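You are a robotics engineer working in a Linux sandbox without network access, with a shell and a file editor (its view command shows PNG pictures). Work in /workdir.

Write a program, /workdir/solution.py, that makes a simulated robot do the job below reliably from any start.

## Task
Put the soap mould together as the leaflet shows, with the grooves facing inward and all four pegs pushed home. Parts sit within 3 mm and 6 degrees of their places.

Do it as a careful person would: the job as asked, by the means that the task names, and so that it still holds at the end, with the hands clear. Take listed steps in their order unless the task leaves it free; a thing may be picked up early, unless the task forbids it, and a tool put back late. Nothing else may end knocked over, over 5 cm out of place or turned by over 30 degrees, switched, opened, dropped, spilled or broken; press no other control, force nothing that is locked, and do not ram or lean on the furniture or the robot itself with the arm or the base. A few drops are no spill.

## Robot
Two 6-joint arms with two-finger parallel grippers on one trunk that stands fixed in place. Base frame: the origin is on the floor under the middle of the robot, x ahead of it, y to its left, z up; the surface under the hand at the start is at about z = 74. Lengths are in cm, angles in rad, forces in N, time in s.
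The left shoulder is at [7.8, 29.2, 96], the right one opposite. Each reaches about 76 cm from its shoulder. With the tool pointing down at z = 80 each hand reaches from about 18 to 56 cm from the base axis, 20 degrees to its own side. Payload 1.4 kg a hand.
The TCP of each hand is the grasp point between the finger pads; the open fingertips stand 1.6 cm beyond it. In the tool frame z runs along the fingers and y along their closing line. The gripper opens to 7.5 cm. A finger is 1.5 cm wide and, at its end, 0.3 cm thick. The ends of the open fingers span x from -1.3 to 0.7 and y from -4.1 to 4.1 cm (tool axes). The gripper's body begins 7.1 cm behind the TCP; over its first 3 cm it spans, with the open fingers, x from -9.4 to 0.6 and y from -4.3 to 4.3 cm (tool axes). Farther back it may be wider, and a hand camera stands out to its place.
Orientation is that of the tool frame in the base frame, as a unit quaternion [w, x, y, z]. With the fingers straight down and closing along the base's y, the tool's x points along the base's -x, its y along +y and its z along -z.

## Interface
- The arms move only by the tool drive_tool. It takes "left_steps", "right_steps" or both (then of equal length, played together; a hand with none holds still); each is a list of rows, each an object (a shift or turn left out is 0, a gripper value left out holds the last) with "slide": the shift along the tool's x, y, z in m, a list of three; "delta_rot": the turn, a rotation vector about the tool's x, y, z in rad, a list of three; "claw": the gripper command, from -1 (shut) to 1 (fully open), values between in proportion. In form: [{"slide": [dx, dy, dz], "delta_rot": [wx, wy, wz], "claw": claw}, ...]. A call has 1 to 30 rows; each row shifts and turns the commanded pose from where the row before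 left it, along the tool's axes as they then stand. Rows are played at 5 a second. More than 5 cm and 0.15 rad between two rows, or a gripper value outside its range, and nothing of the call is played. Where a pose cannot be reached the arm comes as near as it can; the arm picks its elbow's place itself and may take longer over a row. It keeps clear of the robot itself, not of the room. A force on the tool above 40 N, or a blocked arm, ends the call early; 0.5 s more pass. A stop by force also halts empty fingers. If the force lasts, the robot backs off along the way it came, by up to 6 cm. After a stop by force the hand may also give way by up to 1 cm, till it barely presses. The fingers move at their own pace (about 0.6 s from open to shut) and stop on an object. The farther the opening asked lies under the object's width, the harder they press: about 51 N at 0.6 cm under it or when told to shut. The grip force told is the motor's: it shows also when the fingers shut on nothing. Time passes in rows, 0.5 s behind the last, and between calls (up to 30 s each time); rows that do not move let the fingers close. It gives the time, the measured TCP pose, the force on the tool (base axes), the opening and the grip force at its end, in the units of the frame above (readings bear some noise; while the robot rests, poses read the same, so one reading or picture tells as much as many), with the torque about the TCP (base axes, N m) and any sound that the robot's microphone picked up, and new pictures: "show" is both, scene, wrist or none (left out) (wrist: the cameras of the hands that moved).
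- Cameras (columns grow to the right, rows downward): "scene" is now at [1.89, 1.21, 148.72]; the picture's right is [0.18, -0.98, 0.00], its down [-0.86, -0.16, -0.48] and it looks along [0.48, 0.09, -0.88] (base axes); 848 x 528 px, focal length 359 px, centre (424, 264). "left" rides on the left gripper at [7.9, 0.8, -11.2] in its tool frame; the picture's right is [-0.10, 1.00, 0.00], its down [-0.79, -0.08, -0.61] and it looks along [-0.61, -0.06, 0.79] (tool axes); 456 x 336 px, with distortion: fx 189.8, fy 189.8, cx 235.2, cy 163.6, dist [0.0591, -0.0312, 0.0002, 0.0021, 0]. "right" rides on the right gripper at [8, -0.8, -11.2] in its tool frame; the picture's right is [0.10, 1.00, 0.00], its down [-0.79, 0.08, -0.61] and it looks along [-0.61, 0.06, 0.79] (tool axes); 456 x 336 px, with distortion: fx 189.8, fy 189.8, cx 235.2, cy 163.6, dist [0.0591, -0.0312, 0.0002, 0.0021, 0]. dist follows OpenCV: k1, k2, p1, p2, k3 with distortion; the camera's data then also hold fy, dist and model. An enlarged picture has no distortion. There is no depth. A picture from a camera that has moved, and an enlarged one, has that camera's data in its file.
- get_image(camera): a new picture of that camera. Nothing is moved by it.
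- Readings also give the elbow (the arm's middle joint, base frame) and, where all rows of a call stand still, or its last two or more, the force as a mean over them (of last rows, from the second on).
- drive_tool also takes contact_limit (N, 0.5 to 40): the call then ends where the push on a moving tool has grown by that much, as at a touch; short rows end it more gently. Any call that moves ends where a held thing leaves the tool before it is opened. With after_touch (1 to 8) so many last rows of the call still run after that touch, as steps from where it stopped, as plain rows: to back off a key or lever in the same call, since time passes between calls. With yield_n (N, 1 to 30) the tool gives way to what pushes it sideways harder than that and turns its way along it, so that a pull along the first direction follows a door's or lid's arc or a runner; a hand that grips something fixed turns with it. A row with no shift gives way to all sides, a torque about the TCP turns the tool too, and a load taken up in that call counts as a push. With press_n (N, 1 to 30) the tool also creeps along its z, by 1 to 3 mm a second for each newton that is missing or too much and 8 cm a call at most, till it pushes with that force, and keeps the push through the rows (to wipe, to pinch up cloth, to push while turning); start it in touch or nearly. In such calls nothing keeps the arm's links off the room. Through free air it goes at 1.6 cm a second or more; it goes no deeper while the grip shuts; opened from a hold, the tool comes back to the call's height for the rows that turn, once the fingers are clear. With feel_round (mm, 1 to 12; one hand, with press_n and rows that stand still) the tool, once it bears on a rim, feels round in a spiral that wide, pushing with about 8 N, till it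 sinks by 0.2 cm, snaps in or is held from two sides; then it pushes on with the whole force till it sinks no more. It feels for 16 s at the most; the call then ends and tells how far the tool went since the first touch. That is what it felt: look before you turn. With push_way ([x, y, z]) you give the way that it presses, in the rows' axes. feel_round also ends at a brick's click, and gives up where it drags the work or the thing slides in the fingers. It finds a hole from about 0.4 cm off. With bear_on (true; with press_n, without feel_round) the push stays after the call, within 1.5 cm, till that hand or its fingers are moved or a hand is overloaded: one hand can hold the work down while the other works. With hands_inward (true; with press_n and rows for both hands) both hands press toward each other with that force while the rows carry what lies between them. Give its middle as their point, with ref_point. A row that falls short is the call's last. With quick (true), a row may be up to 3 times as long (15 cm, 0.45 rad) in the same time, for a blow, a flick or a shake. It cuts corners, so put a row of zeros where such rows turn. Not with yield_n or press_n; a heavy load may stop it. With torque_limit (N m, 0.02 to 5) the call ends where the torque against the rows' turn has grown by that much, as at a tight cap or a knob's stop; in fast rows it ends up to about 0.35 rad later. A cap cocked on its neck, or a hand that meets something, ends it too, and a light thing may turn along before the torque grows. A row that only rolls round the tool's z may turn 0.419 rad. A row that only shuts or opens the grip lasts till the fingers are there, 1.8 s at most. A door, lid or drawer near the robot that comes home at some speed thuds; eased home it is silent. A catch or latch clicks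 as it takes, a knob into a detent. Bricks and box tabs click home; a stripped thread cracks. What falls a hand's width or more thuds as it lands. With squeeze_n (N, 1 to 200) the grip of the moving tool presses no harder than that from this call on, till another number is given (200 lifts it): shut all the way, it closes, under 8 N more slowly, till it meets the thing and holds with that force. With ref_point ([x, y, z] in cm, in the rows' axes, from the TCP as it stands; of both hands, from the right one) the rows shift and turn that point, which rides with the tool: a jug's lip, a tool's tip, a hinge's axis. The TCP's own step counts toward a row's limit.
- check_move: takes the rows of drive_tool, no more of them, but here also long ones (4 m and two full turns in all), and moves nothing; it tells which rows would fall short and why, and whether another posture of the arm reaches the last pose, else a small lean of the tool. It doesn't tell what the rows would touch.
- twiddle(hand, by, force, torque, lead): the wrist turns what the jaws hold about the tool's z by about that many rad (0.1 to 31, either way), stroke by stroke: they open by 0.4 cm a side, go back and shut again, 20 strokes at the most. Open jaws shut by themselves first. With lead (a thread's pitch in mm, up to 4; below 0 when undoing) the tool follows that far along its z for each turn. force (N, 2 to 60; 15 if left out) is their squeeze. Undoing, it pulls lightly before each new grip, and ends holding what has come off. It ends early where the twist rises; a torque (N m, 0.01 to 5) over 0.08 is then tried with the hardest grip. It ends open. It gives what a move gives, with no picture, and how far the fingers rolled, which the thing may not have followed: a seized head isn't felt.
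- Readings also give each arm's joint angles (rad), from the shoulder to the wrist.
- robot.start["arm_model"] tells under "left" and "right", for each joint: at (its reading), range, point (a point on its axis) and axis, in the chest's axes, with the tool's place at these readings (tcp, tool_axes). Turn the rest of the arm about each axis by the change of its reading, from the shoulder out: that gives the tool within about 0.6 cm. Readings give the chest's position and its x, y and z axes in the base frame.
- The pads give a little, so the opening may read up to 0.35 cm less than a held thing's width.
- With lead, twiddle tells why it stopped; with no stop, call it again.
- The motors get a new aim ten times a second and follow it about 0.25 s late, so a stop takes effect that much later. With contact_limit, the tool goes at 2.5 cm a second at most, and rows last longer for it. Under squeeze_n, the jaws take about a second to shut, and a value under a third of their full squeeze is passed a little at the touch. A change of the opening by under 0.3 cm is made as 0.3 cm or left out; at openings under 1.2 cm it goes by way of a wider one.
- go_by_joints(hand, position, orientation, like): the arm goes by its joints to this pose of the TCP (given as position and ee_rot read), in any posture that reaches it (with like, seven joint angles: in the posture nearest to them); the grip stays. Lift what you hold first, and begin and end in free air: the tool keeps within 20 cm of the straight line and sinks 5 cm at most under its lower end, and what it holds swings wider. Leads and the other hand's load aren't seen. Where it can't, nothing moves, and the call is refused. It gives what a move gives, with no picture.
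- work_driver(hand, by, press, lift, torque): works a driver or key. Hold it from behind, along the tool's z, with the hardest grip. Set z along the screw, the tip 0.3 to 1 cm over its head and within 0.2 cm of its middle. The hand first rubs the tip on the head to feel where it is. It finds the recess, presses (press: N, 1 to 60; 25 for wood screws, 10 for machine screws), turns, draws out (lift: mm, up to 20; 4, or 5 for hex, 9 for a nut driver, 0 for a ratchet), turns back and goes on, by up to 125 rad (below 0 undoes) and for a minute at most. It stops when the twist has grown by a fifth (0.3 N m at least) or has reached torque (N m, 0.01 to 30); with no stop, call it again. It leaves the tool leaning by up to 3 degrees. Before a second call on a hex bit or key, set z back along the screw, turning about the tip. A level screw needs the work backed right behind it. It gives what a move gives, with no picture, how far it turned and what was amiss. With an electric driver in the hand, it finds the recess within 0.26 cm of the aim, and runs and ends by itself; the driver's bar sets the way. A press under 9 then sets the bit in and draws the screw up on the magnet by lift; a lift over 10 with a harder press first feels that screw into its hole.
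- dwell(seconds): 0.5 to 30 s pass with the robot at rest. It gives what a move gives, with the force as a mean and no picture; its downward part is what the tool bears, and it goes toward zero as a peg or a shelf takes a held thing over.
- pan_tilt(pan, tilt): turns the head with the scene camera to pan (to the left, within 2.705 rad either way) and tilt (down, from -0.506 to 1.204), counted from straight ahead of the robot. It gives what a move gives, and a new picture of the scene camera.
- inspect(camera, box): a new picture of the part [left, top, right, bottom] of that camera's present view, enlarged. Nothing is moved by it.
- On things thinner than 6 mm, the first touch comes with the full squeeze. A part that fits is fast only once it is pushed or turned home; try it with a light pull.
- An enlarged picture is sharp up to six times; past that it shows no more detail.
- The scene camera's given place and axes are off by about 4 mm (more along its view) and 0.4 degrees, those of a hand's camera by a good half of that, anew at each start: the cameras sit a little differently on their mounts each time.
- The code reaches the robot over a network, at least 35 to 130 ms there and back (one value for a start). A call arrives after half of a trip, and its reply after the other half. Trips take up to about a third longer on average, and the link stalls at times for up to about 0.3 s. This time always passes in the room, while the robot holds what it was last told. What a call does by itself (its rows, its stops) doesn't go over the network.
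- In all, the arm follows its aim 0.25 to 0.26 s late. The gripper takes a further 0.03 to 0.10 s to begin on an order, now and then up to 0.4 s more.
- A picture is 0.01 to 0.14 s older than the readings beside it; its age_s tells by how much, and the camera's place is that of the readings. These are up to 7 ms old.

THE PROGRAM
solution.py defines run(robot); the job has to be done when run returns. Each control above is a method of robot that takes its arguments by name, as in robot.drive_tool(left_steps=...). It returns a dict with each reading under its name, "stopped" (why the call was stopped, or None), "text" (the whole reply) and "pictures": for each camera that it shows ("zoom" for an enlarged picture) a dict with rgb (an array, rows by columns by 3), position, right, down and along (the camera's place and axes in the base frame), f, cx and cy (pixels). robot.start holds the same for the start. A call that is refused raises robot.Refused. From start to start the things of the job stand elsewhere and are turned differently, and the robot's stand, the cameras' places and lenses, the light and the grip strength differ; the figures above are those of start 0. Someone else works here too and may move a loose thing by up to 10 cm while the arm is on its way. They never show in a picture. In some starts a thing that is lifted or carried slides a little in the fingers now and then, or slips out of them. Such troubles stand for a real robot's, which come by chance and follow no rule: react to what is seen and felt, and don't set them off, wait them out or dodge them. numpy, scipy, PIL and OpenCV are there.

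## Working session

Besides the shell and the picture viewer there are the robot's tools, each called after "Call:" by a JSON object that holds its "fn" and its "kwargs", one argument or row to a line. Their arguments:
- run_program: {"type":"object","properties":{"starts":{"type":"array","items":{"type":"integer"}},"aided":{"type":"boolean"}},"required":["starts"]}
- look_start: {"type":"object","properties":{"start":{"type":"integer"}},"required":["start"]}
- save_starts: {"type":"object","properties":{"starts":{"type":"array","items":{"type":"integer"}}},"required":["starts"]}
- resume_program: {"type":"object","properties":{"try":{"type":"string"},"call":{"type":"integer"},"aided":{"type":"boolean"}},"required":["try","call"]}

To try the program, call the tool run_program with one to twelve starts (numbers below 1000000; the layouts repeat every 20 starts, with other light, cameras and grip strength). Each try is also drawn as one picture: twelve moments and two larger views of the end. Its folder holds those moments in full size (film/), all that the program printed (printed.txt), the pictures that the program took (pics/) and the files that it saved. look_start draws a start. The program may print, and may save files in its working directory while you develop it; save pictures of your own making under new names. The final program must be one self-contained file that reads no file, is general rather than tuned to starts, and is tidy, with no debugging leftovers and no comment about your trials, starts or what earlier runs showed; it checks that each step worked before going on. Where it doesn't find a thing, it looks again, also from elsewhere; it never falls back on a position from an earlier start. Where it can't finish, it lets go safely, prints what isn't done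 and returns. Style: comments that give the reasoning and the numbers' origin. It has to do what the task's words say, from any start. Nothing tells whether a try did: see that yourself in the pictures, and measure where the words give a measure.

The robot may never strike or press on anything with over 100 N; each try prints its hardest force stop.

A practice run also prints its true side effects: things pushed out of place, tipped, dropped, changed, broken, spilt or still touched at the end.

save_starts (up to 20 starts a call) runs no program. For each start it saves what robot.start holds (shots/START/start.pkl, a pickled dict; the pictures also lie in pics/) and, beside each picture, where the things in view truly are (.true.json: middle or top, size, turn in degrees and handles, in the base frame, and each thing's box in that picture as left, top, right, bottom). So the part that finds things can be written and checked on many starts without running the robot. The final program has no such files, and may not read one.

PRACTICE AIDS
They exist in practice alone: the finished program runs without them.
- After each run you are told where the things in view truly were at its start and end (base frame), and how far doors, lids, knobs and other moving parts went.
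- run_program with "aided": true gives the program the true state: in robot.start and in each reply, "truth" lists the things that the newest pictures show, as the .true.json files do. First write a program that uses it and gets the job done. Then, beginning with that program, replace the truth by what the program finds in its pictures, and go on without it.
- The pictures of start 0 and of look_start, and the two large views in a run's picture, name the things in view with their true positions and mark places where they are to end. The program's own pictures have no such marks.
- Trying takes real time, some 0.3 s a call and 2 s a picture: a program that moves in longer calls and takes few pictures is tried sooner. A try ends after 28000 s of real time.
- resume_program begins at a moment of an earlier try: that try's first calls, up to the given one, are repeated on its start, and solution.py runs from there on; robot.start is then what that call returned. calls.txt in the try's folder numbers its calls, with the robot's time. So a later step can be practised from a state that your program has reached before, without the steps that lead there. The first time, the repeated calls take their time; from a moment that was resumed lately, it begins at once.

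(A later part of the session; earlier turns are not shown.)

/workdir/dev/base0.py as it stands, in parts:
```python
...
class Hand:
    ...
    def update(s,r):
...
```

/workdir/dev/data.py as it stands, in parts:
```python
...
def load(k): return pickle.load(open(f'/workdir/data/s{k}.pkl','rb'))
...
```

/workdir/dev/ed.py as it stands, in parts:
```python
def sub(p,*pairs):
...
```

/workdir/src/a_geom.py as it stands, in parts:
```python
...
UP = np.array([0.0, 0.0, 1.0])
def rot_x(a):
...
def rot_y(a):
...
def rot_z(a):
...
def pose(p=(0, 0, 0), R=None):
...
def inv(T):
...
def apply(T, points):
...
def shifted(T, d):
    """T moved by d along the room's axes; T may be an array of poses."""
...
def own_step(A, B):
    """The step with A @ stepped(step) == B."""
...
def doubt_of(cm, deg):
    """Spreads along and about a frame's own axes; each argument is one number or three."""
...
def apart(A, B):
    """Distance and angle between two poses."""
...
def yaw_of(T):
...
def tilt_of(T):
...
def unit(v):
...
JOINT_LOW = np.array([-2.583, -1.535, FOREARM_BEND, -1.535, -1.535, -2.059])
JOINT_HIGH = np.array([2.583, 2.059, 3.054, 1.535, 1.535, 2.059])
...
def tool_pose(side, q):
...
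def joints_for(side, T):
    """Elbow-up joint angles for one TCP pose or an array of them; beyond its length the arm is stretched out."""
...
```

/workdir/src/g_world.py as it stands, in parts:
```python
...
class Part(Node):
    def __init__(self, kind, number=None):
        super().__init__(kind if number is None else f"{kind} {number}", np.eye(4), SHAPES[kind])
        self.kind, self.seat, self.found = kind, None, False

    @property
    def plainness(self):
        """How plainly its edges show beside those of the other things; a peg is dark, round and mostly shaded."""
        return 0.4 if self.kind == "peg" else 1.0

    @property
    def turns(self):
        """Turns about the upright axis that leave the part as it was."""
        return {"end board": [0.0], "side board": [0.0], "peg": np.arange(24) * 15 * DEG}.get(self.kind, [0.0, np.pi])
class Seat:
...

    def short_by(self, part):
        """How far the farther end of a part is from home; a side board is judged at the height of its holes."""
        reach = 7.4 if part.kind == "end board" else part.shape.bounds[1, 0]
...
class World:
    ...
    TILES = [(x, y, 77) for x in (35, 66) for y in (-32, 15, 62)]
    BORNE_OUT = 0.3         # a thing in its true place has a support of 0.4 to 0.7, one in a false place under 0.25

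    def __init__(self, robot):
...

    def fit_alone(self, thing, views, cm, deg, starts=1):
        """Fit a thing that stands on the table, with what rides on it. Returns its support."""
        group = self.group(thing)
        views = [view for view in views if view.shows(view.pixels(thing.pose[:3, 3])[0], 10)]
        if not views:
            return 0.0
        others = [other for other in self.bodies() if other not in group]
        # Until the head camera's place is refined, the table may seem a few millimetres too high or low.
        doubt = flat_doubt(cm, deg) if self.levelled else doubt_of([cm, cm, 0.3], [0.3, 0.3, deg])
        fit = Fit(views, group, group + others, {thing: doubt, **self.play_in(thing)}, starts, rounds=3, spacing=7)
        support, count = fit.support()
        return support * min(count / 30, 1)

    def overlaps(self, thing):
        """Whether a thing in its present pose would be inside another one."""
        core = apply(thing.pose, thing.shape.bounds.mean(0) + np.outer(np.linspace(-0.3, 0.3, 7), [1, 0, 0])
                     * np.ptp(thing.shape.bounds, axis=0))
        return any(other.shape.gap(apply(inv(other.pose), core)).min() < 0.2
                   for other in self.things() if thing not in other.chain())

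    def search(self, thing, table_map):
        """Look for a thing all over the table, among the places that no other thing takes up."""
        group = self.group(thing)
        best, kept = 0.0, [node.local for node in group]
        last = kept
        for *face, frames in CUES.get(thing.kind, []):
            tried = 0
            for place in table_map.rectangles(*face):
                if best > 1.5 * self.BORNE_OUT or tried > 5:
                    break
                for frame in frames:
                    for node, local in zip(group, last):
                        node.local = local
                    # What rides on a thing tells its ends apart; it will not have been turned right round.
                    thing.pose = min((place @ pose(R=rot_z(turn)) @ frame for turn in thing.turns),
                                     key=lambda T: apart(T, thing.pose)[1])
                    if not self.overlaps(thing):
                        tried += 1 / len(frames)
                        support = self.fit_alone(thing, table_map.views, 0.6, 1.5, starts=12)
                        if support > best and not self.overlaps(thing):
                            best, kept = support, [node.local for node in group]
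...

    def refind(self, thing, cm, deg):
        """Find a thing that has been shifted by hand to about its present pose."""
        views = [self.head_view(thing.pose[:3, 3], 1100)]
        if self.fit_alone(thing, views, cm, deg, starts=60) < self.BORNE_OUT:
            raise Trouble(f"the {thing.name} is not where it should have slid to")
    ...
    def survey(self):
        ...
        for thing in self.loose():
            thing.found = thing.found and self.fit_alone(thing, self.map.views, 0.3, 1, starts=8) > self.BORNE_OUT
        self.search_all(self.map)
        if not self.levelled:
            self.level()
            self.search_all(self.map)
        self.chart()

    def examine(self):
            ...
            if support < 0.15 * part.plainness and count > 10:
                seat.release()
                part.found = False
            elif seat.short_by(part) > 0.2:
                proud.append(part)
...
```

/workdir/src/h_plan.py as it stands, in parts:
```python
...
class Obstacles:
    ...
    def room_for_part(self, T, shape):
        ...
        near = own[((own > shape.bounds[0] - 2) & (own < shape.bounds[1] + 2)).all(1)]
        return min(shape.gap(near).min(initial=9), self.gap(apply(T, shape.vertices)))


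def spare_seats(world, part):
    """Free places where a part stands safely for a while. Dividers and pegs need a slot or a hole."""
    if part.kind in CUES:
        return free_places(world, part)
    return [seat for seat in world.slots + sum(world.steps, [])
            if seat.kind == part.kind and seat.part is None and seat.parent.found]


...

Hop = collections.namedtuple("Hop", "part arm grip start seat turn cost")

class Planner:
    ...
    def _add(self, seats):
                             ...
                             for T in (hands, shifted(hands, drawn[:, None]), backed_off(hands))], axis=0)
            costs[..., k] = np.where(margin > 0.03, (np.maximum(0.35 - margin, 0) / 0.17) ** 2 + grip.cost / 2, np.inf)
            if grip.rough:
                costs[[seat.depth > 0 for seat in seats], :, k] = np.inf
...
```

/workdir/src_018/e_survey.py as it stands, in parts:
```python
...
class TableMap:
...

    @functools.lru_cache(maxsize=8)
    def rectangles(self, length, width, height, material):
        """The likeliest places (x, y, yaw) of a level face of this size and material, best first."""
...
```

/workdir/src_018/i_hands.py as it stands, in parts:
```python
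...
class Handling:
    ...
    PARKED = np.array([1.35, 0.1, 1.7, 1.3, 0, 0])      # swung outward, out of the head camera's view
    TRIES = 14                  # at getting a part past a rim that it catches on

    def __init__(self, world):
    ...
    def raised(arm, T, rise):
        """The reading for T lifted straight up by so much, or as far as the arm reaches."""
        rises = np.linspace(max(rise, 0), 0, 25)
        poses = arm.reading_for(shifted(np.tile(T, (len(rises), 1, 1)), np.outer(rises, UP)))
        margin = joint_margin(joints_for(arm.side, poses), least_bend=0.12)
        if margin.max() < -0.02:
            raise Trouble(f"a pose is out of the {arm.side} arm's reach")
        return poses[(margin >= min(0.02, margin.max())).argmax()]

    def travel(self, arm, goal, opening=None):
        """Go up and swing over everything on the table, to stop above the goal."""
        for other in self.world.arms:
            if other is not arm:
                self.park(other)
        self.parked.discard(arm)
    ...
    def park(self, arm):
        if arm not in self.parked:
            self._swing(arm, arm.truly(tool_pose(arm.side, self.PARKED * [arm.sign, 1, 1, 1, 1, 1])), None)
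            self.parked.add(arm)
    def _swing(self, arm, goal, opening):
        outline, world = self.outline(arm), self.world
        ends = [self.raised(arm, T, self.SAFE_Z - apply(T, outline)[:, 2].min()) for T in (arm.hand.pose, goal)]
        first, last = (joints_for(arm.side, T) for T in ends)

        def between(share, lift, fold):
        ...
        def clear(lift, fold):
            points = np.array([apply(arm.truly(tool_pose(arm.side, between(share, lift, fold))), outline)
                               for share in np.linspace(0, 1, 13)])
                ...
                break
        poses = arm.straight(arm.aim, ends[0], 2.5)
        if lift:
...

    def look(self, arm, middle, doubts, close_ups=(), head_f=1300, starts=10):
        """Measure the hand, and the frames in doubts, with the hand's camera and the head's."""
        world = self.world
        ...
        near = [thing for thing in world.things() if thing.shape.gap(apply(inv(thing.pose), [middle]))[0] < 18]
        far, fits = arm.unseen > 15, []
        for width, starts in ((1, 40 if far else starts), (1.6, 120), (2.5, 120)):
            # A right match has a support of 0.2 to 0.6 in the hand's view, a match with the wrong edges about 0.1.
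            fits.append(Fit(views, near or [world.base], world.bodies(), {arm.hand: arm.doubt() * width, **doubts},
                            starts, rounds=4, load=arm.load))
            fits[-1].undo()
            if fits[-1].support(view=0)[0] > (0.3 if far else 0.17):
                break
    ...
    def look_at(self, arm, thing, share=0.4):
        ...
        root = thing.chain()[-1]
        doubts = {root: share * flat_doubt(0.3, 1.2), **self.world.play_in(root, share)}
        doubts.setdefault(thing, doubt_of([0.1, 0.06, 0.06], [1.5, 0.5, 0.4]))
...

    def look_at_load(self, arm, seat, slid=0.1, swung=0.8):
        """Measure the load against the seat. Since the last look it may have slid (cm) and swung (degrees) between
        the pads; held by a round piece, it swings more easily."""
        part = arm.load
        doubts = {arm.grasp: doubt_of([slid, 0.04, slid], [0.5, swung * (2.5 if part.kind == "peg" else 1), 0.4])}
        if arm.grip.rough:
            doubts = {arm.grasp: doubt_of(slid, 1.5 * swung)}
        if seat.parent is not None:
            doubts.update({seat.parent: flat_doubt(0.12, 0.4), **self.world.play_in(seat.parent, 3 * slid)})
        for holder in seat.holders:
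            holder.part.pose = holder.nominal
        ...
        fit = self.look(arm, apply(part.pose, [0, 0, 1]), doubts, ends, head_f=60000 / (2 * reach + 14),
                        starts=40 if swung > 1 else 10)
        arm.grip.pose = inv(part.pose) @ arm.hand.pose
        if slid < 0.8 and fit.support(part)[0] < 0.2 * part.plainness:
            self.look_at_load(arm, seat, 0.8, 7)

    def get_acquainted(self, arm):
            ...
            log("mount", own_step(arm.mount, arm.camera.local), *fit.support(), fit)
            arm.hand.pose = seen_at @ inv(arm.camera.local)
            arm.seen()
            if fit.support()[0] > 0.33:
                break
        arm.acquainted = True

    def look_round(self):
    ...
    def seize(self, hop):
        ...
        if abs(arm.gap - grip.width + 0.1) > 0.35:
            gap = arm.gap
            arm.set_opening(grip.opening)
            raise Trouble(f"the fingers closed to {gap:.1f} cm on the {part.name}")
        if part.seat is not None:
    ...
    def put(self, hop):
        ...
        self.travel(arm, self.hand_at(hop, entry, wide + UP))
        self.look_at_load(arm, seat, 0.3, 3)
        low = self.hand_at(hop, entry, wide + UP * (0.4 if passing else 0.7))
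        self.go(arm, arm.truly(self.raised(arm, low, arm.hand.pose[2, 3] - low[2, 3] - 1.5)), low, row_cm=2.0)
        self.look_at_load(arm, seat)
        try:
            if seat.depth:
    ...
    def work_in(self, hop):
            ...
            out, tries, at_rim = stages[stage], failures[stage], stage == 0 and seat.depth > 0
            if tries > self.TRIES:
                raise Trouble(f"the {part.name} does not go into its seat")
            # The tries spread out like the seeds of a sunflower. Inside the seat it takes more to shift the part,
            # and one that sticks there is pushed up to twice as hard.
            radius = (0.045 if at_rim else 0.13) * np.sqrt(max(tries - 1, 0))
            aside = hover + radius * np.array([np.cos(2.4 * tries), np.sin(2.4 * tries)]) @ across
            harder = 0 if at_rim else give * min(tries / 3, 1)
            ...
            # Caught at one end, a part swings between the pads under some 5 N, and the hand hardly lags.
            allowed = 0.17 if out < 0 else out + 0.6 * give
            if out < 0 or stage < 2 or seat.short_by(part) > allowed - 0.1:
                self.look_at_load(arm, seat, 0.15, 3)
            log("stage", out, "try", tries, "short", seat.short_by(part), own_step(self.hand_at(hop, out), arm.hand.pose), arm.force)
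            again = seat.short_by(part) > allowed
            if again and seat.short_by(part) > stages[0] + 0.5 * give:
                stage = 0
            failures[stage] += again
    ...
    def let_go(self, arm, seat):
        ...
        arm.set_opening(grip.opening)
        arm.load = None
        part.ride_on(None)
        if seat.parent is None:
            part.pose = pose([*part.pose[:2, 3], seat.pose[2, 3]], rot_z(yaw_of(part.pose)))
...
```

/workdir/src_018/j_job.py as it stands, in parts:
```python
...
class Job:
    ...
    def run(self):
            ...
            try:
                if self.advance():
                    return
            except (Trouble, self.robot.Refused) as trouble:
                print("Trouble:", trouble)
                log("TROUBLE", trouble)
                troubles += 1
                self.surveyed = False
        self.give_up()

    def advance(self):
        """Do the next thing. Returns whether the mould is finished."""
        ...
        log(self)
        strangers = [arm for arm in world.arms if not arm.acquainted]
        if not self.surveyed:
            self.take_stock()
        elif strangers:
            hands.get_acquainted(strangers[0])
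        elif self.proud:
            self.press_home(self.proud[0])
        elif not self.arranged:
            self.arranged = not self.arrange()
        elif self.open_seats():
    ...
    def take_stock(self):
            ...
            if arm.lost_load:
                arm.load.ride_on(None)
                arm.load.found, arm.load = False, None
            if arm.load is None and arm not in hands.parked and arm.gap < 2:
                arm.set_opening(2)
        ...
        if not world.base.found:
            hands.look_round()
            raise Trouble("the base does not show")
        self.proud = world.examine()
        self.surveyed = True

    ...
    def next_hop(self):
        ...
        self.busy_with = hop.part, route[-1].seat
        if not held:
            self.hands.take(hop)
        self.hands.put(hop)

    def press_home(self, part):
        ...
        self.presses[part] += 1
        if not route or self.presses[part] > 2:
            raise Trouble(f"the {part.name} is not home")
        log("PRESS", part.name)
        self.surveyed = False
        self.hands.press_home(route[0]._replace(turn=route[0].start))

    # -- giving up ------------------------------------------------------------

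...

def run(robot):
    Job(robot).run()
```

```bash
cd /workdir && python - <<'EOF'
import sys; sys.path.insert(0,'dev')
from ed import sub
sub('src/i_hands.py',
'''    TRIES = 14                  # at getting a part past a rim that it catches on
''','''    TRIES = 14, 6               # at getting a part past the rim of its seat, and at getting it on inside
''',
'''        """The reading for T lifted straight up by so much, or as far as the arm reaches."""
        rises = np.linspace(max(rise, 0), 0, 25)
        poses = arm.reading_for(shifted(np.tile(T, (len(rises), 1, 1)), np.outer(rises, UP)))
        margin = joint_margin(joints_for(arm.side, poses), least_bend=0.12)
        if margin.max() < -0.02:
            raise Trouble(f"a pose is out of the {arm.side} arm's reach")
        return poses[(margin >= min(0.02, margin.max())).argmax()]
''','''        """The joints for T lifted straight up by so much, or as far as the arm reaches."""
        rises = np.linspace(max(rise, 0), 0, 25)
        joints = arm.model.joints_for(shifted(np.tile(T, (len(rises), 1, 1)), np.outer(rises, UP)))
        margin = joint_margin(joints, least_bend=0.12)
        return joints[(margin >= min(0.02, margin.max())).argmax()]
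''',
'''        """Go up and swing over everything on the table, to stop above the goal."""
''','''        """Go up and swing over everything on the table, to stop above the goal."""
        if joint_margin(self.raised(arm, goal, 12), least_bend=0.12) < -0.02:
            raise Trouble(f"a pose is out of the {arm.side} arm's reach")
''',
'arm.truly(tool_pose(arm.side, self.PARKED * [arm.sign, 1, 1, 1, 1, 1]))','arm.model.pose_at(self.PARKED * [arm.sign, 1, 1, 1, 1, 1])',
'''        ends = [self.raised(arm, T, self.SAFE_Z - apply(T, outline)[:, 2].min()) for T in (arm.hand.pose, goal)]
        first, last = (joints_for(arm.side, T) for T in ends)
''','''        first, last = (np.clip(self.raised(arm, T, self.SAFE_Z - apply(T, outline)[:, 2].min()), JOINT_LOW, JOINT_HIGH)
                       for T in (arm.hand.pose, goal))
''',
'apply(arm.truly(tool_pose(arm.side, between(share, lift, fold))), outline)','apply(arm.model.pose_at(between(share, lift, fold)), outline)',
'poses = arm.straight(arm.aim, ends[0], 2.5)','poses = arm.straight(arm.aim, tool_pose(arm.side, first), 2.5)',
'''        far, fits = arm.unseen > 15, []
        for width, starts in ((1, 40 if far else starts), (1.6, 120), (2.5, 120)):
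            # A right match has a support of 0.2 to 0.6 in the hand's view, a match with the wrong edges about 0.1.
            fits.append(Fit(views, near or [world.base], world.bodies(), {arm.hand: arm.doubt() * width, **doubts},
                            starts, rounds=4, load=arm.load))
''','''        far, fits = arm.unseen > 15, []
        for more, starts in [(0, 40 if far else starts), (0.2, 60)] + [(1.0, 120)] * far:
            # A right match has a support of 0.2 to 0.6 in the hand's view, a match with the wrong edges about 0.1.
            doubt = arm.doubt() + (more + 0.08 * pressing) * doubt_of(1, 2.5)
            fits.append(Fit(views, near or [world.base], world.bodies(), {arm.hand: doubt, **doubts},
                            starts, rounds=4, load=arm.load))
''',
'''    def look(self, arm, middle, doubts, close_ups=(), head_f=1300, starts=10):
        """Measure the hand, and the frames in doubts, with the hand's camera and the head's."""''',
'''    def look(self, arm, middle, doubts, close_ups=(), head_f=1300, starts=10, pressing=False):
        """Measure the hand, and the frames in doubts, with the hand's camera and the head's. A hand that is pressing
        on something bends away from its readings."""''',
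'''    def look_at_load(self, arm, seat, slid=0.1, swung=0.8):
        """Measure the load against the seat. Since the last look it may have slid (cm) and swung (degrees) between
        the pads; held by a round piece, it swings more easily."""
        part = arm.load
        doubts = {arm.grasp: doubt_of([slid, 0.04, slid], [0.5, swung * (2.5 if part.kind == "peg" else 1), 0.4])}
        if arm.grip.rough:
            doubts = {arm.grasp: doubt_of(slid, 1.5 * swung)}
        if seat.parent is not None:
            doubts.update({seat.parent: flat_doubt(0.12, 0.4), **self.world.play_in(seat.parent, 3 * slid)})
''','''    def look_at_load(self, arm, seat, slid=0.1, swung=0.3, pressing=False):
        """Measure the load against the seat. Since the last look it may have slid along the fingers (cm) and swung
        between the pads (degrees); held by a round piece, it swings more easily."""
        part, before = arm.load, arm.grasp.local
        swing = swung + 1.5 * (part.kind == "peg")
        doubts = {arm.grasp: doubt_of([0.03 + 0.1 * slid + 0.01 * swung, 0.03, slid], [0.4, swing, 0.3])}
        if arm.grip.rough:
            doubts = {arm.grasp: doubt_of(slid, 1 + 10 * slid)}
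        if seat.parent is not None:
            doubts.update({seat.parent: flat_doubt(0.12, 0.4), **self.world.play_in(seat.parent, min(3 * slid, 1))})
''',
'''                        starts=40 if swung > 1 else 10)
        arm.grip.pose = inv(part.pose) @ arm.hand.pose
        if slid < 0.8 and fit.support(part)[0] < 0.2 * part.plainness:
            self.look_at_load(arm, seat, 0.8, 7)
''','''                        starts=40 if swung > 1 else 10, pressing=pressing)
        support, count = fit.support(part)
        if support < 0.2 * part.plainness and count > 10 and (not pressing or seat.short_by(part) > seat.depth - 0.5):
            # A wide search finds some match anywhere, so it is believed only if that is plainly the better one.
            wide = Fit(fit.views, [part], self.world.bodies(), {arm.grasp: doubt_of([0.5, 0.05, 0.8], [1, 10, 1])}, 80, 4)
            log("wide", support, *wide.support(), own_step(before, arm.grasp.local), wide)
            if wide.support()[0] < max(1.7 * support, 0.25 * part.plainness):
                wide.undo()
        arm.grip.pose = inv(part.pose) @ arm.hand.pose
''',
'''            arm.hand.pose = seen_at @ inv(arm.camera.local)
            arm.seen()
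            if fit.support()[0] > 0.33:
                break
        arm.acquainted = True
''','''            arm.hand.pose = seen_at @ inv(arm.camera.local)
            arm.model.learn(arm.joints, arm.hand.pose, 1.0)
            if fit.support()[0] > 0.33:
                break
        arm.acquainted = True
''',
'''            gap = arm.gap
            arm.set_opening(grip.opening)
''','''            gap, part.found = arm.gap, False
            arm.set_opening(grip.opening)
            self.go(arm, backed_off(arm.hand.pose), row_cm=1.0)
''',
'''        self.look_at_load(arm, seat, 0.3, 3)
''','''        self.look_at_load(arm, seat, 0.35, 1.0)
''',
'''arm.truly(self.raised(arm, low, arm.hand.pose[2, 3] - low[2, 3] - 1.5)), low, row_cm=2.0)
        self.look_at_load(arm, seat)
''','''arm.model.pose_at(self.raised(arm, low, arm.hand.pose[2, 3] - low[2, 3] - 1.5)), low, row_cm=2.0)
        self.look_at_load(arm, seat, 0.15)
''',
'''            if tries > self.TRIES:
''','''            if tries > self.TRIES[not at_rim]:
''',
'''            # The tries spread out like the seeds of a sunflower. Inside the seat it takes more to shift the part,
            # and one that sticks there is pushed up to twice as hard.
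            radius = (0.045 if at_rim else 0.13) * np.sqrt(max(tries - 1, 0))
''','''            # The tries spread out like the seeds of a sunflower. Inside the seat it takes more to shift the part,
            # and one that sticks there is pushed up to twice as hard.
            radius = (0.045 if at_rim else 0.11) * np.sqrt(max(tries - 1, 0))
''',
'''            allowed = 0.17 if out < 0 else out + 0.6 * give
            if out < 0 or stage < 2 or seat.short_by(part) > allowed - 0.1:
                self.look_at_load(arm, seat, 0.15, 3)
''','''            allowed = seat.slack if out < 0 else out + 0.6 * give
            if out < 0 or stage < 2 or seat.short_by(part) > allowed - 0.1:
                self.look_at_load(arm, seat, 0.08, 3, pressing=True)
''',
'''            if again and seat.short_by(part) > stages[0] + 0.5 * give:
''','''            if again and seat.short_by(part) > max(seat.depth - 0.8, min(stages[0] + 0.5 * give, 0.5 * seat.depth)):
''')
sub('src/g_world.py',
'''    def short_by(self, part):
''','''    @property
    def slack(self):
        """How far short of home a part may seem. A side board must clear the peg holes; a divider sinks by its own
        weight, and is hard to measure once it is down in the mould."""
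        return 0.17 if self.sideways else 0.45 if "divider" in self.kind else 0.25

    def short_by(self, part):
''',
'elif seat.short_by(part) > 0.2:','elif seat.short_by(part) > np.clip(seat.slack, 0.2, 0.3):')
EOF
grep -n "pose(-T\|def inv" src/a_geom.py; dev/lg.sh 018_start26 150 | sed -n '10,60p'
```

```text
51:def inv(T):
52:    return pose(-T[:3, :3].T @ T[:3, 3], T[:3, :3].T)
  60 search peg block True [57.24 -36.09 73.61] -5.05
  80 mount [ 0.17 -0.37  0.44 | 0.0 -0.0 -0.0] 0.44 83 look 2
  90 mount [-0.28  0.13  0.36 |-0.0 -0.0  0.1] 0.33 81 look 4
  91 PULL base left 30.00 6.00
 127 PULL batten 2 left -12 35.00 4.50 8.26
 132 missing batten 2 0.17 239 look 8
 132 TROUBLE the batten 2 is not where it was
 144 search batten 2 True [69.45 5.39 74.00] -82.93
 147 HOP end board 2 right at 0, heading 180, pitch 10 -> a free place at (36, 6) 8.00 2
 190 let go end board 2 [-0.13 -0.04 -0.00 |-0.0 -0.0 -0.3]
 190 HOP end board 2 left at 0, heading 0, pitch 10 -> end board at (13, 0) 4.00 1
 249 let go end board 2 [-0.02 -0.01  0.02 |-0.2 -0.0  0.2]
 249 HOP end board 1 right at 0, heading 180, pitch 20 -> end board at (-13, 0) 4.18 1
 298 let go end board 1 [-0.03 -0.00  0.01 | 0.4 -0.1  0.1]
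 314 HOP side board 1 left at 0, heading 0, pitch 10 -> a free place at (33, 48) 9.89 2
 355 let go side board 1 [ 0.24  0.01  0.00 | 0.0  0.0 -0.2]
 356 HOP side board 1 left at 2, heading 180, pitch -15 -> side board at (0, 8) 5.83 1
 424 let go side board 1 [ 0.06  0.01  0.01 | 0.5  0.1  0.1]
 424 HOP side board 2 left at 2, heading 0, pitch 35 -> side board at (0, -8) 6.23 1
 486 let go side board 2 [ 0.08 -0.11  0.02 |-0.9  0.0 -0.0]
 501 HOP peg 3 right at 0, heading 0, pitch 20 -> peg at (-13, 9) 8.21 2
 571 let go peg 3 [ 0.03  0.01  0.00 |-0.4  0.1  0.0]
 571 HOP peg 3 left at 0, heading 0, pitch 15 -> peg at (13, -9) 4.04 1
 655 let go peg 3 [-0.03 -0.01  0.01 | 0.7 -0.1 -0.0]
 655 HOP peg 1 right at 0, heading 0, pitch 30 -> peg at (13, 9) 4.97 1
 738 let go peg 1 [ 0.00 -0.00 -0.01 |-0.0  0.0  0.0]
 738 HOP peg 2 right at 0, heading 0, pitch 20 -> peg at (-13, -9) 4.18 1
 799 let go peg 2 [-0.03 -0.00 -0.00 | 0.1 -0.1 -0.0]
 799 HOP peg 4 right at 0, heading 0, pitch 20 -> peg at (-13, 9) 4.18 1
 857 let go peg 4 [ 0.03  0.01  0.01 |-0.4  0.0  0.0]
 872 HOP long divider 1 left at 0, heading 0, pitch 10 -> long divider at (0, -3) 4.00 1
 939 let go long divider 1 [ 0.12  0.02 -0.01 |-0.0  0.0 -0.0]
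 939 HOP long divider 2 left at 0, heading 0, pitch 10 -> long divider at (0, 3) 4.00 1
1004 let go long divider 2 [ 0.05  0.01 -0.02 |-0.3  0.1 -0.0]
1020 HOP short divider 1 right at -1, heading 0, pitch 45 -> short divider at (7, 0) 6.31 1
1137 let go short divider 1 [ 0.01 -0.02  0.00 | 0.4  0.1 -0.0]
1137 HOP short divider 2 right at 0, heading 0, pitch 30 -> short divider at (2, 0) 4.87 1
1554 TROUBLE the short divider 2 does not go into its seat
1578 HOP short divider 2 right at 0, heading 0, pitch 30 -> short divider at (2, 0) 4.91 1
1895 TROUBLE the short divider 2 does not go into its seat
1915 HOP short divider 2 right at 0, heading 0, pitch 30 -> short divider at (2, 0) 4.90 1
2247 TROUBLE the short divider 2 does not go into its seat
2267 HOP short divider 2 right at 0, heading 0, pitch 30 -> short divider at (2, 0) 4.99 1
2665 TROUBLE the short divider 2 does not go into its seat
2684 HOP short divider 2 right at 0, heading 0, pitch 30 -> short divider at (2, 0) 5.32 1
3017 TROUBLE the short divider 2 does not go into its seat
3056 let go short divider 2 [ 0.19  0.05  0.00 | 0.0  0.0 -0.1]
3059 END 1533
```

```bash
cd /workdir && diff <(cat src_018/*.py) <(cat src/*.py) | grep -c '^[<>]'; grep -n "pressing\|slack\|TRIES" src/*.py | cut -c1-160
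```

```text
259
src/g_world.py:56:    def slack(self):
src/g_world.py:302:            elif seat.short_by(part) > np.clip(seat.slack, 0.2, 0.3):
src/i_hands.py:8:    TRIES = 14, 6               # at getting a part past the rim of its seat, and at getting it on inside
src/i_hands.py:98:    def look(self, arm, middle, doubts, close_ups=(), head_f=1300, starts=10, pressing=False):
src/i_hands.py:99:        """Measure the hand, and the frames in doubts, with the hand's camera and the head's. A hand that is pressing
src/i_hands.py:110:            doubt = arm.doubt() + (more + 0.08 * pressing) * doubt_of(1, 2.5)
src/i_hands.py:139:    def look_at_load(self, arm, seat, slid=0.1, swung=0.3, pressing=False):
src/i_hands.py:155:                        starts=40 if swung > 1 else 10, pressing=pressing)
src/i_hands.py:157:        if support < 0.2 * part.plainness and count > 10 and (not pressing or seat.short_by(part) > seat.depth - 0.5):
src/i_hands.py:323:            if tries > self.TRIES[not at_rim]:
src/i_hands.py:337:            allowed = seat.slack if out < 0 else out + 0.6 * give
src/i_hands.py:339:                self.look_at_load(arm, seat, 0.08, 3, pressing=True)
```

```bash
cd /workdir && python - <<'EOF'
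import sys; sys.path.insert(0,'dev')
from ed import sub
sub('src/i_hands.py',
'seat.short_by(part) > max(seat.depth - 0.8, min(stages[0] + 0.5 * give, 0.5 * seat.depth)):','seat.short_by(part) > max(seat.depth - 0.8, seat.depth / 2):',
'''            gap, part.found = arm.gap, False
''','''            gap = arm.gap
            if gap < grip.width / 2:
                self.world.lose(part)
''',
'doubts = {root: share * flat_doubt(0.3, 1.2), **','doubts = {root: share * root.doubt(0.3, 1.2), **',
'''        arm.load = None
        part.ride_on(None)
''','''        arm.load, part.fallen = None, False
        part.ride_on(None)
''')
sub('src/e_survey.py',
'''    @functools.lru_cache(maxsize=8)
''','''    def patches(self, material, bodies, bare):
        """Middle, direction and length of the patches of a material that neither the known bodies nor the table
        account for, the largest first."""
        height, eye = 1.5, self.views[0].camera.pose[:3, 3]
        points = np.dstack([self.xy, np.full(self.xy.shape[:2], TABLE_Z + height)])
        _, known, _, shade = look_along(eye, unit(points.reshape(-1, 3) - eye), bodies)
        seen = self.tints(height).reshape(-1, 3)
        off = [(((seen - TINTS[m] - np.outer(s, [1, 0, 0])) / TINT_SPREAD[m]) ** 2).sum(1)
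               for m, s in ((known, shade), (material, 0), (material, WALL_SHADE))]
        stray = (np.minimum(off[1], off[2]) < np.minimum(off[0] - 0.5, 5)) & (known != material)
        stray = (stray.reshape(points.shape[:2]) & bare(points)).astype(np.uint8)
        # Slivers along the edges of known things go; grooves and slots across a patch are bridged.
        stray = cv2.morphologyEx(stray, cv2.MORPH_OPEN, np.ones((3, 3)))
        count, labels = cv2.connectedComponents(cv2.dilate(stray, np.ones((5, 5))))
        found = []
        for cells in sorted((points[labels * stray == k] for k in range(1, count)), key=len, reverse=True):
            axes = np.linalg.eigh(np.cov(cells[:, :2].T))[1]
            low, high = np.percentile(cells[:, :2] @ axes, [1, 99], axis=0)
            middle = np.r_[axes @ (low + high) / 2, TABLE_Z + height]
            found.append((pose(middle, rot_z(np.arctan2(axes[1, 1], axes[0, 1]))), high[1] - low[1]))
        return found

    @functools.lru_cache(maxsize=8)
''')
s=open('src/g_world.py').read()
a=s.index('    def fit_alone('); b=s.index('    def refind(')
s=s[:a]+'''    def fit_alone(self, thing, views, cm, deg, starts=1):
        """Fit a loose thing, with what rides on it. Returns its support and the number of its visible marks."""
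        group = self.group(thing)
        views = [view for view in views if view.shows(view.pixels(thing.pose[:3, 3])[0], 10)]
        if not views:
            return 0.0, 0
        others = [other for other in self.bodies() if other not in group]
        # Until the head camera's place is refined, the table may seem a few millimetres too high or low.
        doubt = thing.doubt(cm, deg) if self.levelled else doubt_of([cm, cm, 0.3], [0.3, 0.3, deg])
        fit = Fit(views, group, group + others, {thing: doubt, **self.play_in(thing)}, starts, rounds=3, spacing=7)
        support, count = fit.support()
        return support * min(count / (30 * thing.plainness), 1) / thing.plainness**0.5, count

    def overlaps(self, thing):
        """Whether a thing in its present pose would be inside another one."""
        core = apply(thing.pose, thing.shape.bounds.mean(0) + np.outer(np.linspace(-0.3, 0.3, 7), [1, 0, 0])
                     * np.ptp(thing.shape.bounds, axis=0))
        return any(other.shape.gap(apply(inv(other.pose), core)).min() < 0.2
                   for other in self.things() if thing not in other.chain())

    def search_standing(self, thing, table_map):
        """Look for a thing all over the table, among the places that no other thing takes up. Returns its support."""
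        group = self.group(thing)
        best, kept = 0.0, [node.local for node in group]
        last, thing.fallen = kept, False
        for *face, frames in CUES.get(thing.kind, []):
            tried = 0
            for place in table_map.rectangles(*face):
                if best > self.PLAIN or tried > 5:
                    break
                for frame in frames:
                    for node, local in zip(group, last):
                        node.local = local
                    # What rides on a thing tells its ends apart; it will not have been turned right round.
                    thing.pose = min((place @ pose(R=rot_z(turn)) @ frame for turn in thing.turns),
                                     key=lambda T: apart(T, thing.pose)[1])
                    if not self.overlaps(thing):
                        tried += 1 / len(frames)
                        support, _ = self.fit_alone(thing, table_map.views, 0.6, 1.5, starts=12)
                        if support > best and not self.overlaps(thing):
                            best, kept = support, [node.local for node in group]
        for node, local in zip(group, kept):
            node.local = local
        if thing.kind in NOTCHES and groove_sign(thing, table_map.views) < 0:
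            thing.pose = thing.pose @ pose(R=rot_z(np.pi))
        return best

    def search_fallen(self, part, table_map):
        """Try a part in every attitude where its colour shows unaccounted for. Returns its support."""
        part.fallen, last = True, part.pose
        obstacles, eye = Obstacles(self, [part]), table_map.views[0].camera.pose[:3, 3]
        middle, length = part.shape.bounds.mean(0), np.ptp(part.shape.bounds, axis=0).max()
        attitudes = [rot_y(np.pi / 2)] if part.kind == "peg" else [rot_x(roll) for roll in np.arange(0, 360, 30) * DEG]

        def rated(T, cm, deg, starts):
            # One camera tells distance badly, but a part has to rest on something.
            part.pose = obstacles.rested(T, part.shape, eye)
            support, count = self.fit_alone(part, table_map.views, cm, deg, starts)
            # A board's plain back matches its grooved face too, so it is the sum of what is borne out that counts.
            merit = (support - 0.2) * count * (1 - 0.02 * apart(last, part.pose)[1])
            return merit * (obstacles.room_for_part(part.pose, part.shape) > -0.8), support, part.pose

        found = [(0.0, 0.0, last)]
        for place, shown in table_map.patches(part.shape.material, self.bodies(), self.bare)[:3]:
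            if 0.35 * length < shown and max(support for _, support, _ in found) < self.PLAIN:
                # Either end may be hidden.
                shifts = [0] if shown > length - 2 else np.array(BOTH) * (length - shown) / 2
                found += [rated(place @ pose([shift, 0, 0], rot_z(turn) @ R) @ pose(-middle), 0.7, 3.5, 12)
                          for shift, turn, R in itertools.product(shifts, (0, np.pi), attitudes)]
        found = [rated(T, 0.3, 2, 20) for _, _, T in sorted(found, key=lambda entry: -entry[0])[:5]]
        log("fallen", *[f"{m:.0f}/{s:.2f}" for m, s, _ in found])
        _, support, T = max(found, key=lambda entry: entry[0])
        part.pose = obstacles.rested(T, part.shape, eye)
        return support

    def search_seats(self, part, views):
        """Look for a part in the empty seats of its kind, where it may have fallen back in. Returns whether it has."""
        last = part.pose
        for seat in self.slots + sum(self.steps, []):
            if seat.kind == part.kind and seat.part is None and seat.parent.found:
                part.pose = seat.pose
                seat.take(part)
                doubt = self.play_in(seat.parent).get(part, doubt_of(0.1, 1))
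                support, count = Fit(views, [part], self.bodies(), {part: doubt}, starts=20).support()
                log("in seat?", seat.name, support, count)
                if support > self.BORNE_OUT * part.plainness**0.5 and count > 10:
                    return True
                seat.release()
        part.pose = last
        return False

    def search(self, thing, table_map):
        last = thing.pose
        support = self.search_standing(thing, table_map)
        if support < self.PLAIN and thing in self.parts and self.from_edge.size > 1:
            standing, thing.pose = thing.pose, last
            fallen = self.search_fallen(thing, table_map)
            if fallen < support + 0.05:
                thing.pose, thing.fallen = standing, False
            support = max(support, fallen)
            if support < self.PLAIN and self.search_seats(thing, table_map.views):
                support, thing.fallen = 1.0, False
        thing.found = support > self.BORNE_OUT
        if not thing.found:
            thing.pose = last
        log("search", thing.name, support, thing.fallen, thing.pose[:3, 3], yaw_of(thing.pose) / DEG, tilt_of(thing.pose) / DEG)

    def search_all(self, table_map):
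        for thing in self.loose():
            if not thing.found:
                self.search(thing, table_map)

    def lose(self, part):
        """The part is not where it was thought to be."""
        if part.seat is not None:
            part.seat.release()
        part.ride_on(None)
        part.found = False

'''+s[b:]
open('src/g_world.py','w').write(s)
sub('src/g_world.py',
'''        self.kind, self.seat, self.found = kind, None, False
''','''        self.kind, self.seat, self.found, self.fallen = kind, None, False, False
        self.mishaps = collections.Counter()    # by arm and grip

    def doubt(self, cm, deg):
        """Spreads of a loose thing. One that has fallen over may also be tilted, most of all about its length."""
        return doubt_of(cm, [2.5 * deg, deg, deg]) if self.fallen else flat_doubt(cm, deg)
''',
'''    BORNE_OUT = 0.3         # a thing in its true place has a support of 0.4 to 0.7, one in a false place under 0.25
''','''    BORNE_OUT, PLAIN = 0.3, 0.45    # in its true place a thing has a support of 0.4 to 0.7, in a false one under 0.25
''',
'if self.fit_alone(thing, views, cm, deg, starts=60) < self.BORNE_OUT:','if self.fit_alone(thing, views, cm, deg, starts=60)[0] < self.BORNE_OUT:',
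'self.fit_alone(thing, self.map.views, 0.3, 1, starts=8) > self.BORNE_OUT','self.fit_alone(thing, self.map.views, 0.3, 1, starts=8)[0] > self.BORNE_OUT',
'''            self.search_all(self.map)
        self.chart()
''','''            self.search_all(self.map)
            self.chart()
        elif all(thing.found for thing in self.loose()):
            self.chart()
''',
'''                seat.release()
                part.found = False
            elif''','''                # It may only be hard to see; it counts as gone if it shows somewhere else.
                self.lose(part)
                self.search(part, self.map)
                if not part.found:
                    part.pose = seat.pose
                    seat.take(part)
            elif''')
sub('src/h_plan.py',
'''        return min(shape.gap(near).min(initial=9), self.gap(apply(T, shape.vertices)))
''','''        return min(shape.gap(near).min(initial=9), self.gap(apply(T, shape.vertices)))

    def rested(self, T, shape, eye):
        """T moved along the line of sight from eye to the lowest place at which the shape is clear of everything."""
        sight = eye - apply(T, shape.bounds.mean(0))
        sight /= sight[2]
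        lowest = shifted(T, sight * (TABLE_Z - apply(T, shape.vertices)[:, 2].min()))
        places = (shifted(lowest, sight * rise) for rise in np.arange(0, 9, 0.2))
        return next((place for place in places if self.room_for_part(place, shape) > -0.15), T)
''',
'''            costs[..., k] = np.where(margin > 0.03, (np.maximum(0.35 - margin, 0) / 0.17) ** 2 + grip.cost / 2, np.inf)
''','''            costs[..., k] = strain(margin) + grip.cost / 2 + self.part.mishaps[arm, grip.name]
''',
'''Hop = collections.namedtuple(''','''def strain(margin):
    """The cost of a pose whose joints are this far from their ends."""
    return np.where(margin > 0.03, (np.maximum(0.35 - margin, 0) / 0.17) ** 2, np.inf)


Hop = collections.namedtuple(''')
sub('src/j_job.py',
'''            except (Trouble, self.robot.Refused) as trouble:
                print("Trouble:", trouble)
                log("TROUBLE", trouble)
''','''            except Exception as trouble:
                # Whatever went wrong, the way on is to look at the table afresh.
                print("Trouble:", trouble)
                log("TROUBLE", trouble, "" if isinstance(trouble, Trouble) else _tb.format_exc())
''',
'''        elif self.proud:
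            self.press_home(self.proud[0])
        elif not self.arranged:
''','''        elif carrier and not self.wanted(carrier):
            self.set_down(carrier)
        elif not carrier and to_press:
            self.press_home(to_press[0])
        elif not carrier and not self.arranged:
''',
'''        strangers = [arm for arm in world.arms if not arm.acquainted]
''','''        strangers = [arm for arm in world.arms if not arm.acquainted]
        carrier = next((arm for arm in world.arms if arm.load is not None), None)
        to_press = [part for part in self.proud if self.presses[part] < 2]
''',
'''                if self.advance():
                    return
''','''                if self.advance():
                    break
''',
'''        self.give_up()

    def advance''','''        self.finish()

    def wanted(self, arm):
        """Whether to go on with the arm's load: its turn has come, and the grip on it has not failed twice."""
        return any(seat.kind == arm.load.kind for seat in self.open_seats()) and arm.load.mishaps[arm, arm.grip.name] < 2

    def advance''',
'''                arm.load.ride_on(None)
                arm.load.found, arm.load = False, None
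''','''                world.lose(arm.load)
                arm.load = None
''',
'''            hands.look_round()
            raise Trouble("the base does not show")
''','''            hands.look_round()
        if not world.base.found:
            raise Trouble("the base does not show")
''',
'''        if not held:
            self.hands.take(hop)
        self.hands.put(hop)
''','''        # A grip counts against itself until it has worked, so that a failed plan is not made again and again.
        hop.part.mishaps[hop.arm, hop.grip.name] += 1
        if not held:
            self.hands.take(hop)
        self.hands.put(hop)
        hop.part.mishaps[hop.arm, hop.grip.name] -= 1
''',
'''        if not route or self.presses[part] > 2:
            raise Trouble(f"the {part.name} is not home")
        log("PRESS", part.name)
        self.surveyed = False
        self.hands.press_home(route[0]._replace(turn=route[0].start))
''','''        log("PRESS", part.name, len(route))
        if route:
            self.surveyed = False
            self.hands.press_home(route[0]._replace(turn=route[0].start))
''')
s=open('src/j_job.py').read()
a=s.index('    # -- giving up'); b=s.index('def run(robot)')
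s=s[:a]+'''    # -- ending ---------------------------------------------------------------

    def set_down(self, arm):
        """Stand the arm's load somewhere safe, or else lay it on the bare table."""
        part = arm.load
        seats = [seat for seat in spare_seats(self.world, part) if seat.parent is not self.world.base]
        routes = (Planner(self.world, part, seat).route(relays=False) for seat in seats * (not arm.grip.flat))
        route = min(itertools.islice(filter(None, routes), 10), key=lambda route: route[0].cost, default=None)
        log("SET DOWN", part.name, route and route[0].seat.name)
        self.surveyed = False
        if route and part.mishaps[arm, arm.grip.name] < 4:
            part.mishaps[arm, arm.grip.name] += 1
            self.hands.put(route[0])
        else:
            self.hands.lay_down(arm)

    def finish(self):
        """Let go, get the hands clear and say what is left undone."""
        for arm in self.world.arms:
            for step in (self.set_down, self.hands.lay_down):
                with contextlib.suppress(Exception):
                    if arm.load is not None and not arm.lost_load:
                        step(arm)
            with contextlib.suppress(Exception):
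                self.hands.park(arm)
        undone = [seat.name for seat in sum(self.world.steps, []) if seat.part is None or seat.part in self.proud]
        if undone or not self.surveyed:
            print("Not done:", ", ".join(undone) or "the last check of the mould")


'''+s[b:]
open('src/j_job.py','w').write(s)
EOF
ls runs/018_start32/state*; sed -n 58,64p runs/018_start32/calls.txt
```

```text
runs/018_start32/state_0.pkl
runs/018_start32/state_13.pkl
runs/018_start32/state_137.pkl
runs/018_start32/state_156.pkl
runs/018_start32/state_167.pkl
runs/018_start32/state_18.pkl
runs/018_start32/state_186.pkl
runs/018_start32/state_197.pkl
runs/018_start32/state_216.pkl
runs/018_start32/state_227.pkl
runs/018_start32/state_246.pkl
runs/018_start32/state_257.pkl
runs/018_start32/state_38.pkl
runs/018_start32/state_52.pkl
runs/018_start32/state_60.pkl
runs/018_start32/state_9.pkl
runs/018_start32/state_91.pkl
58 106.9 s inspect
59 107.1 s inspect
60 107.2 s inspect
61 119.1 s drive_tool
62 119.2 s inspect
63 119.4 s inspect
64 120.7 s drive_tool
```

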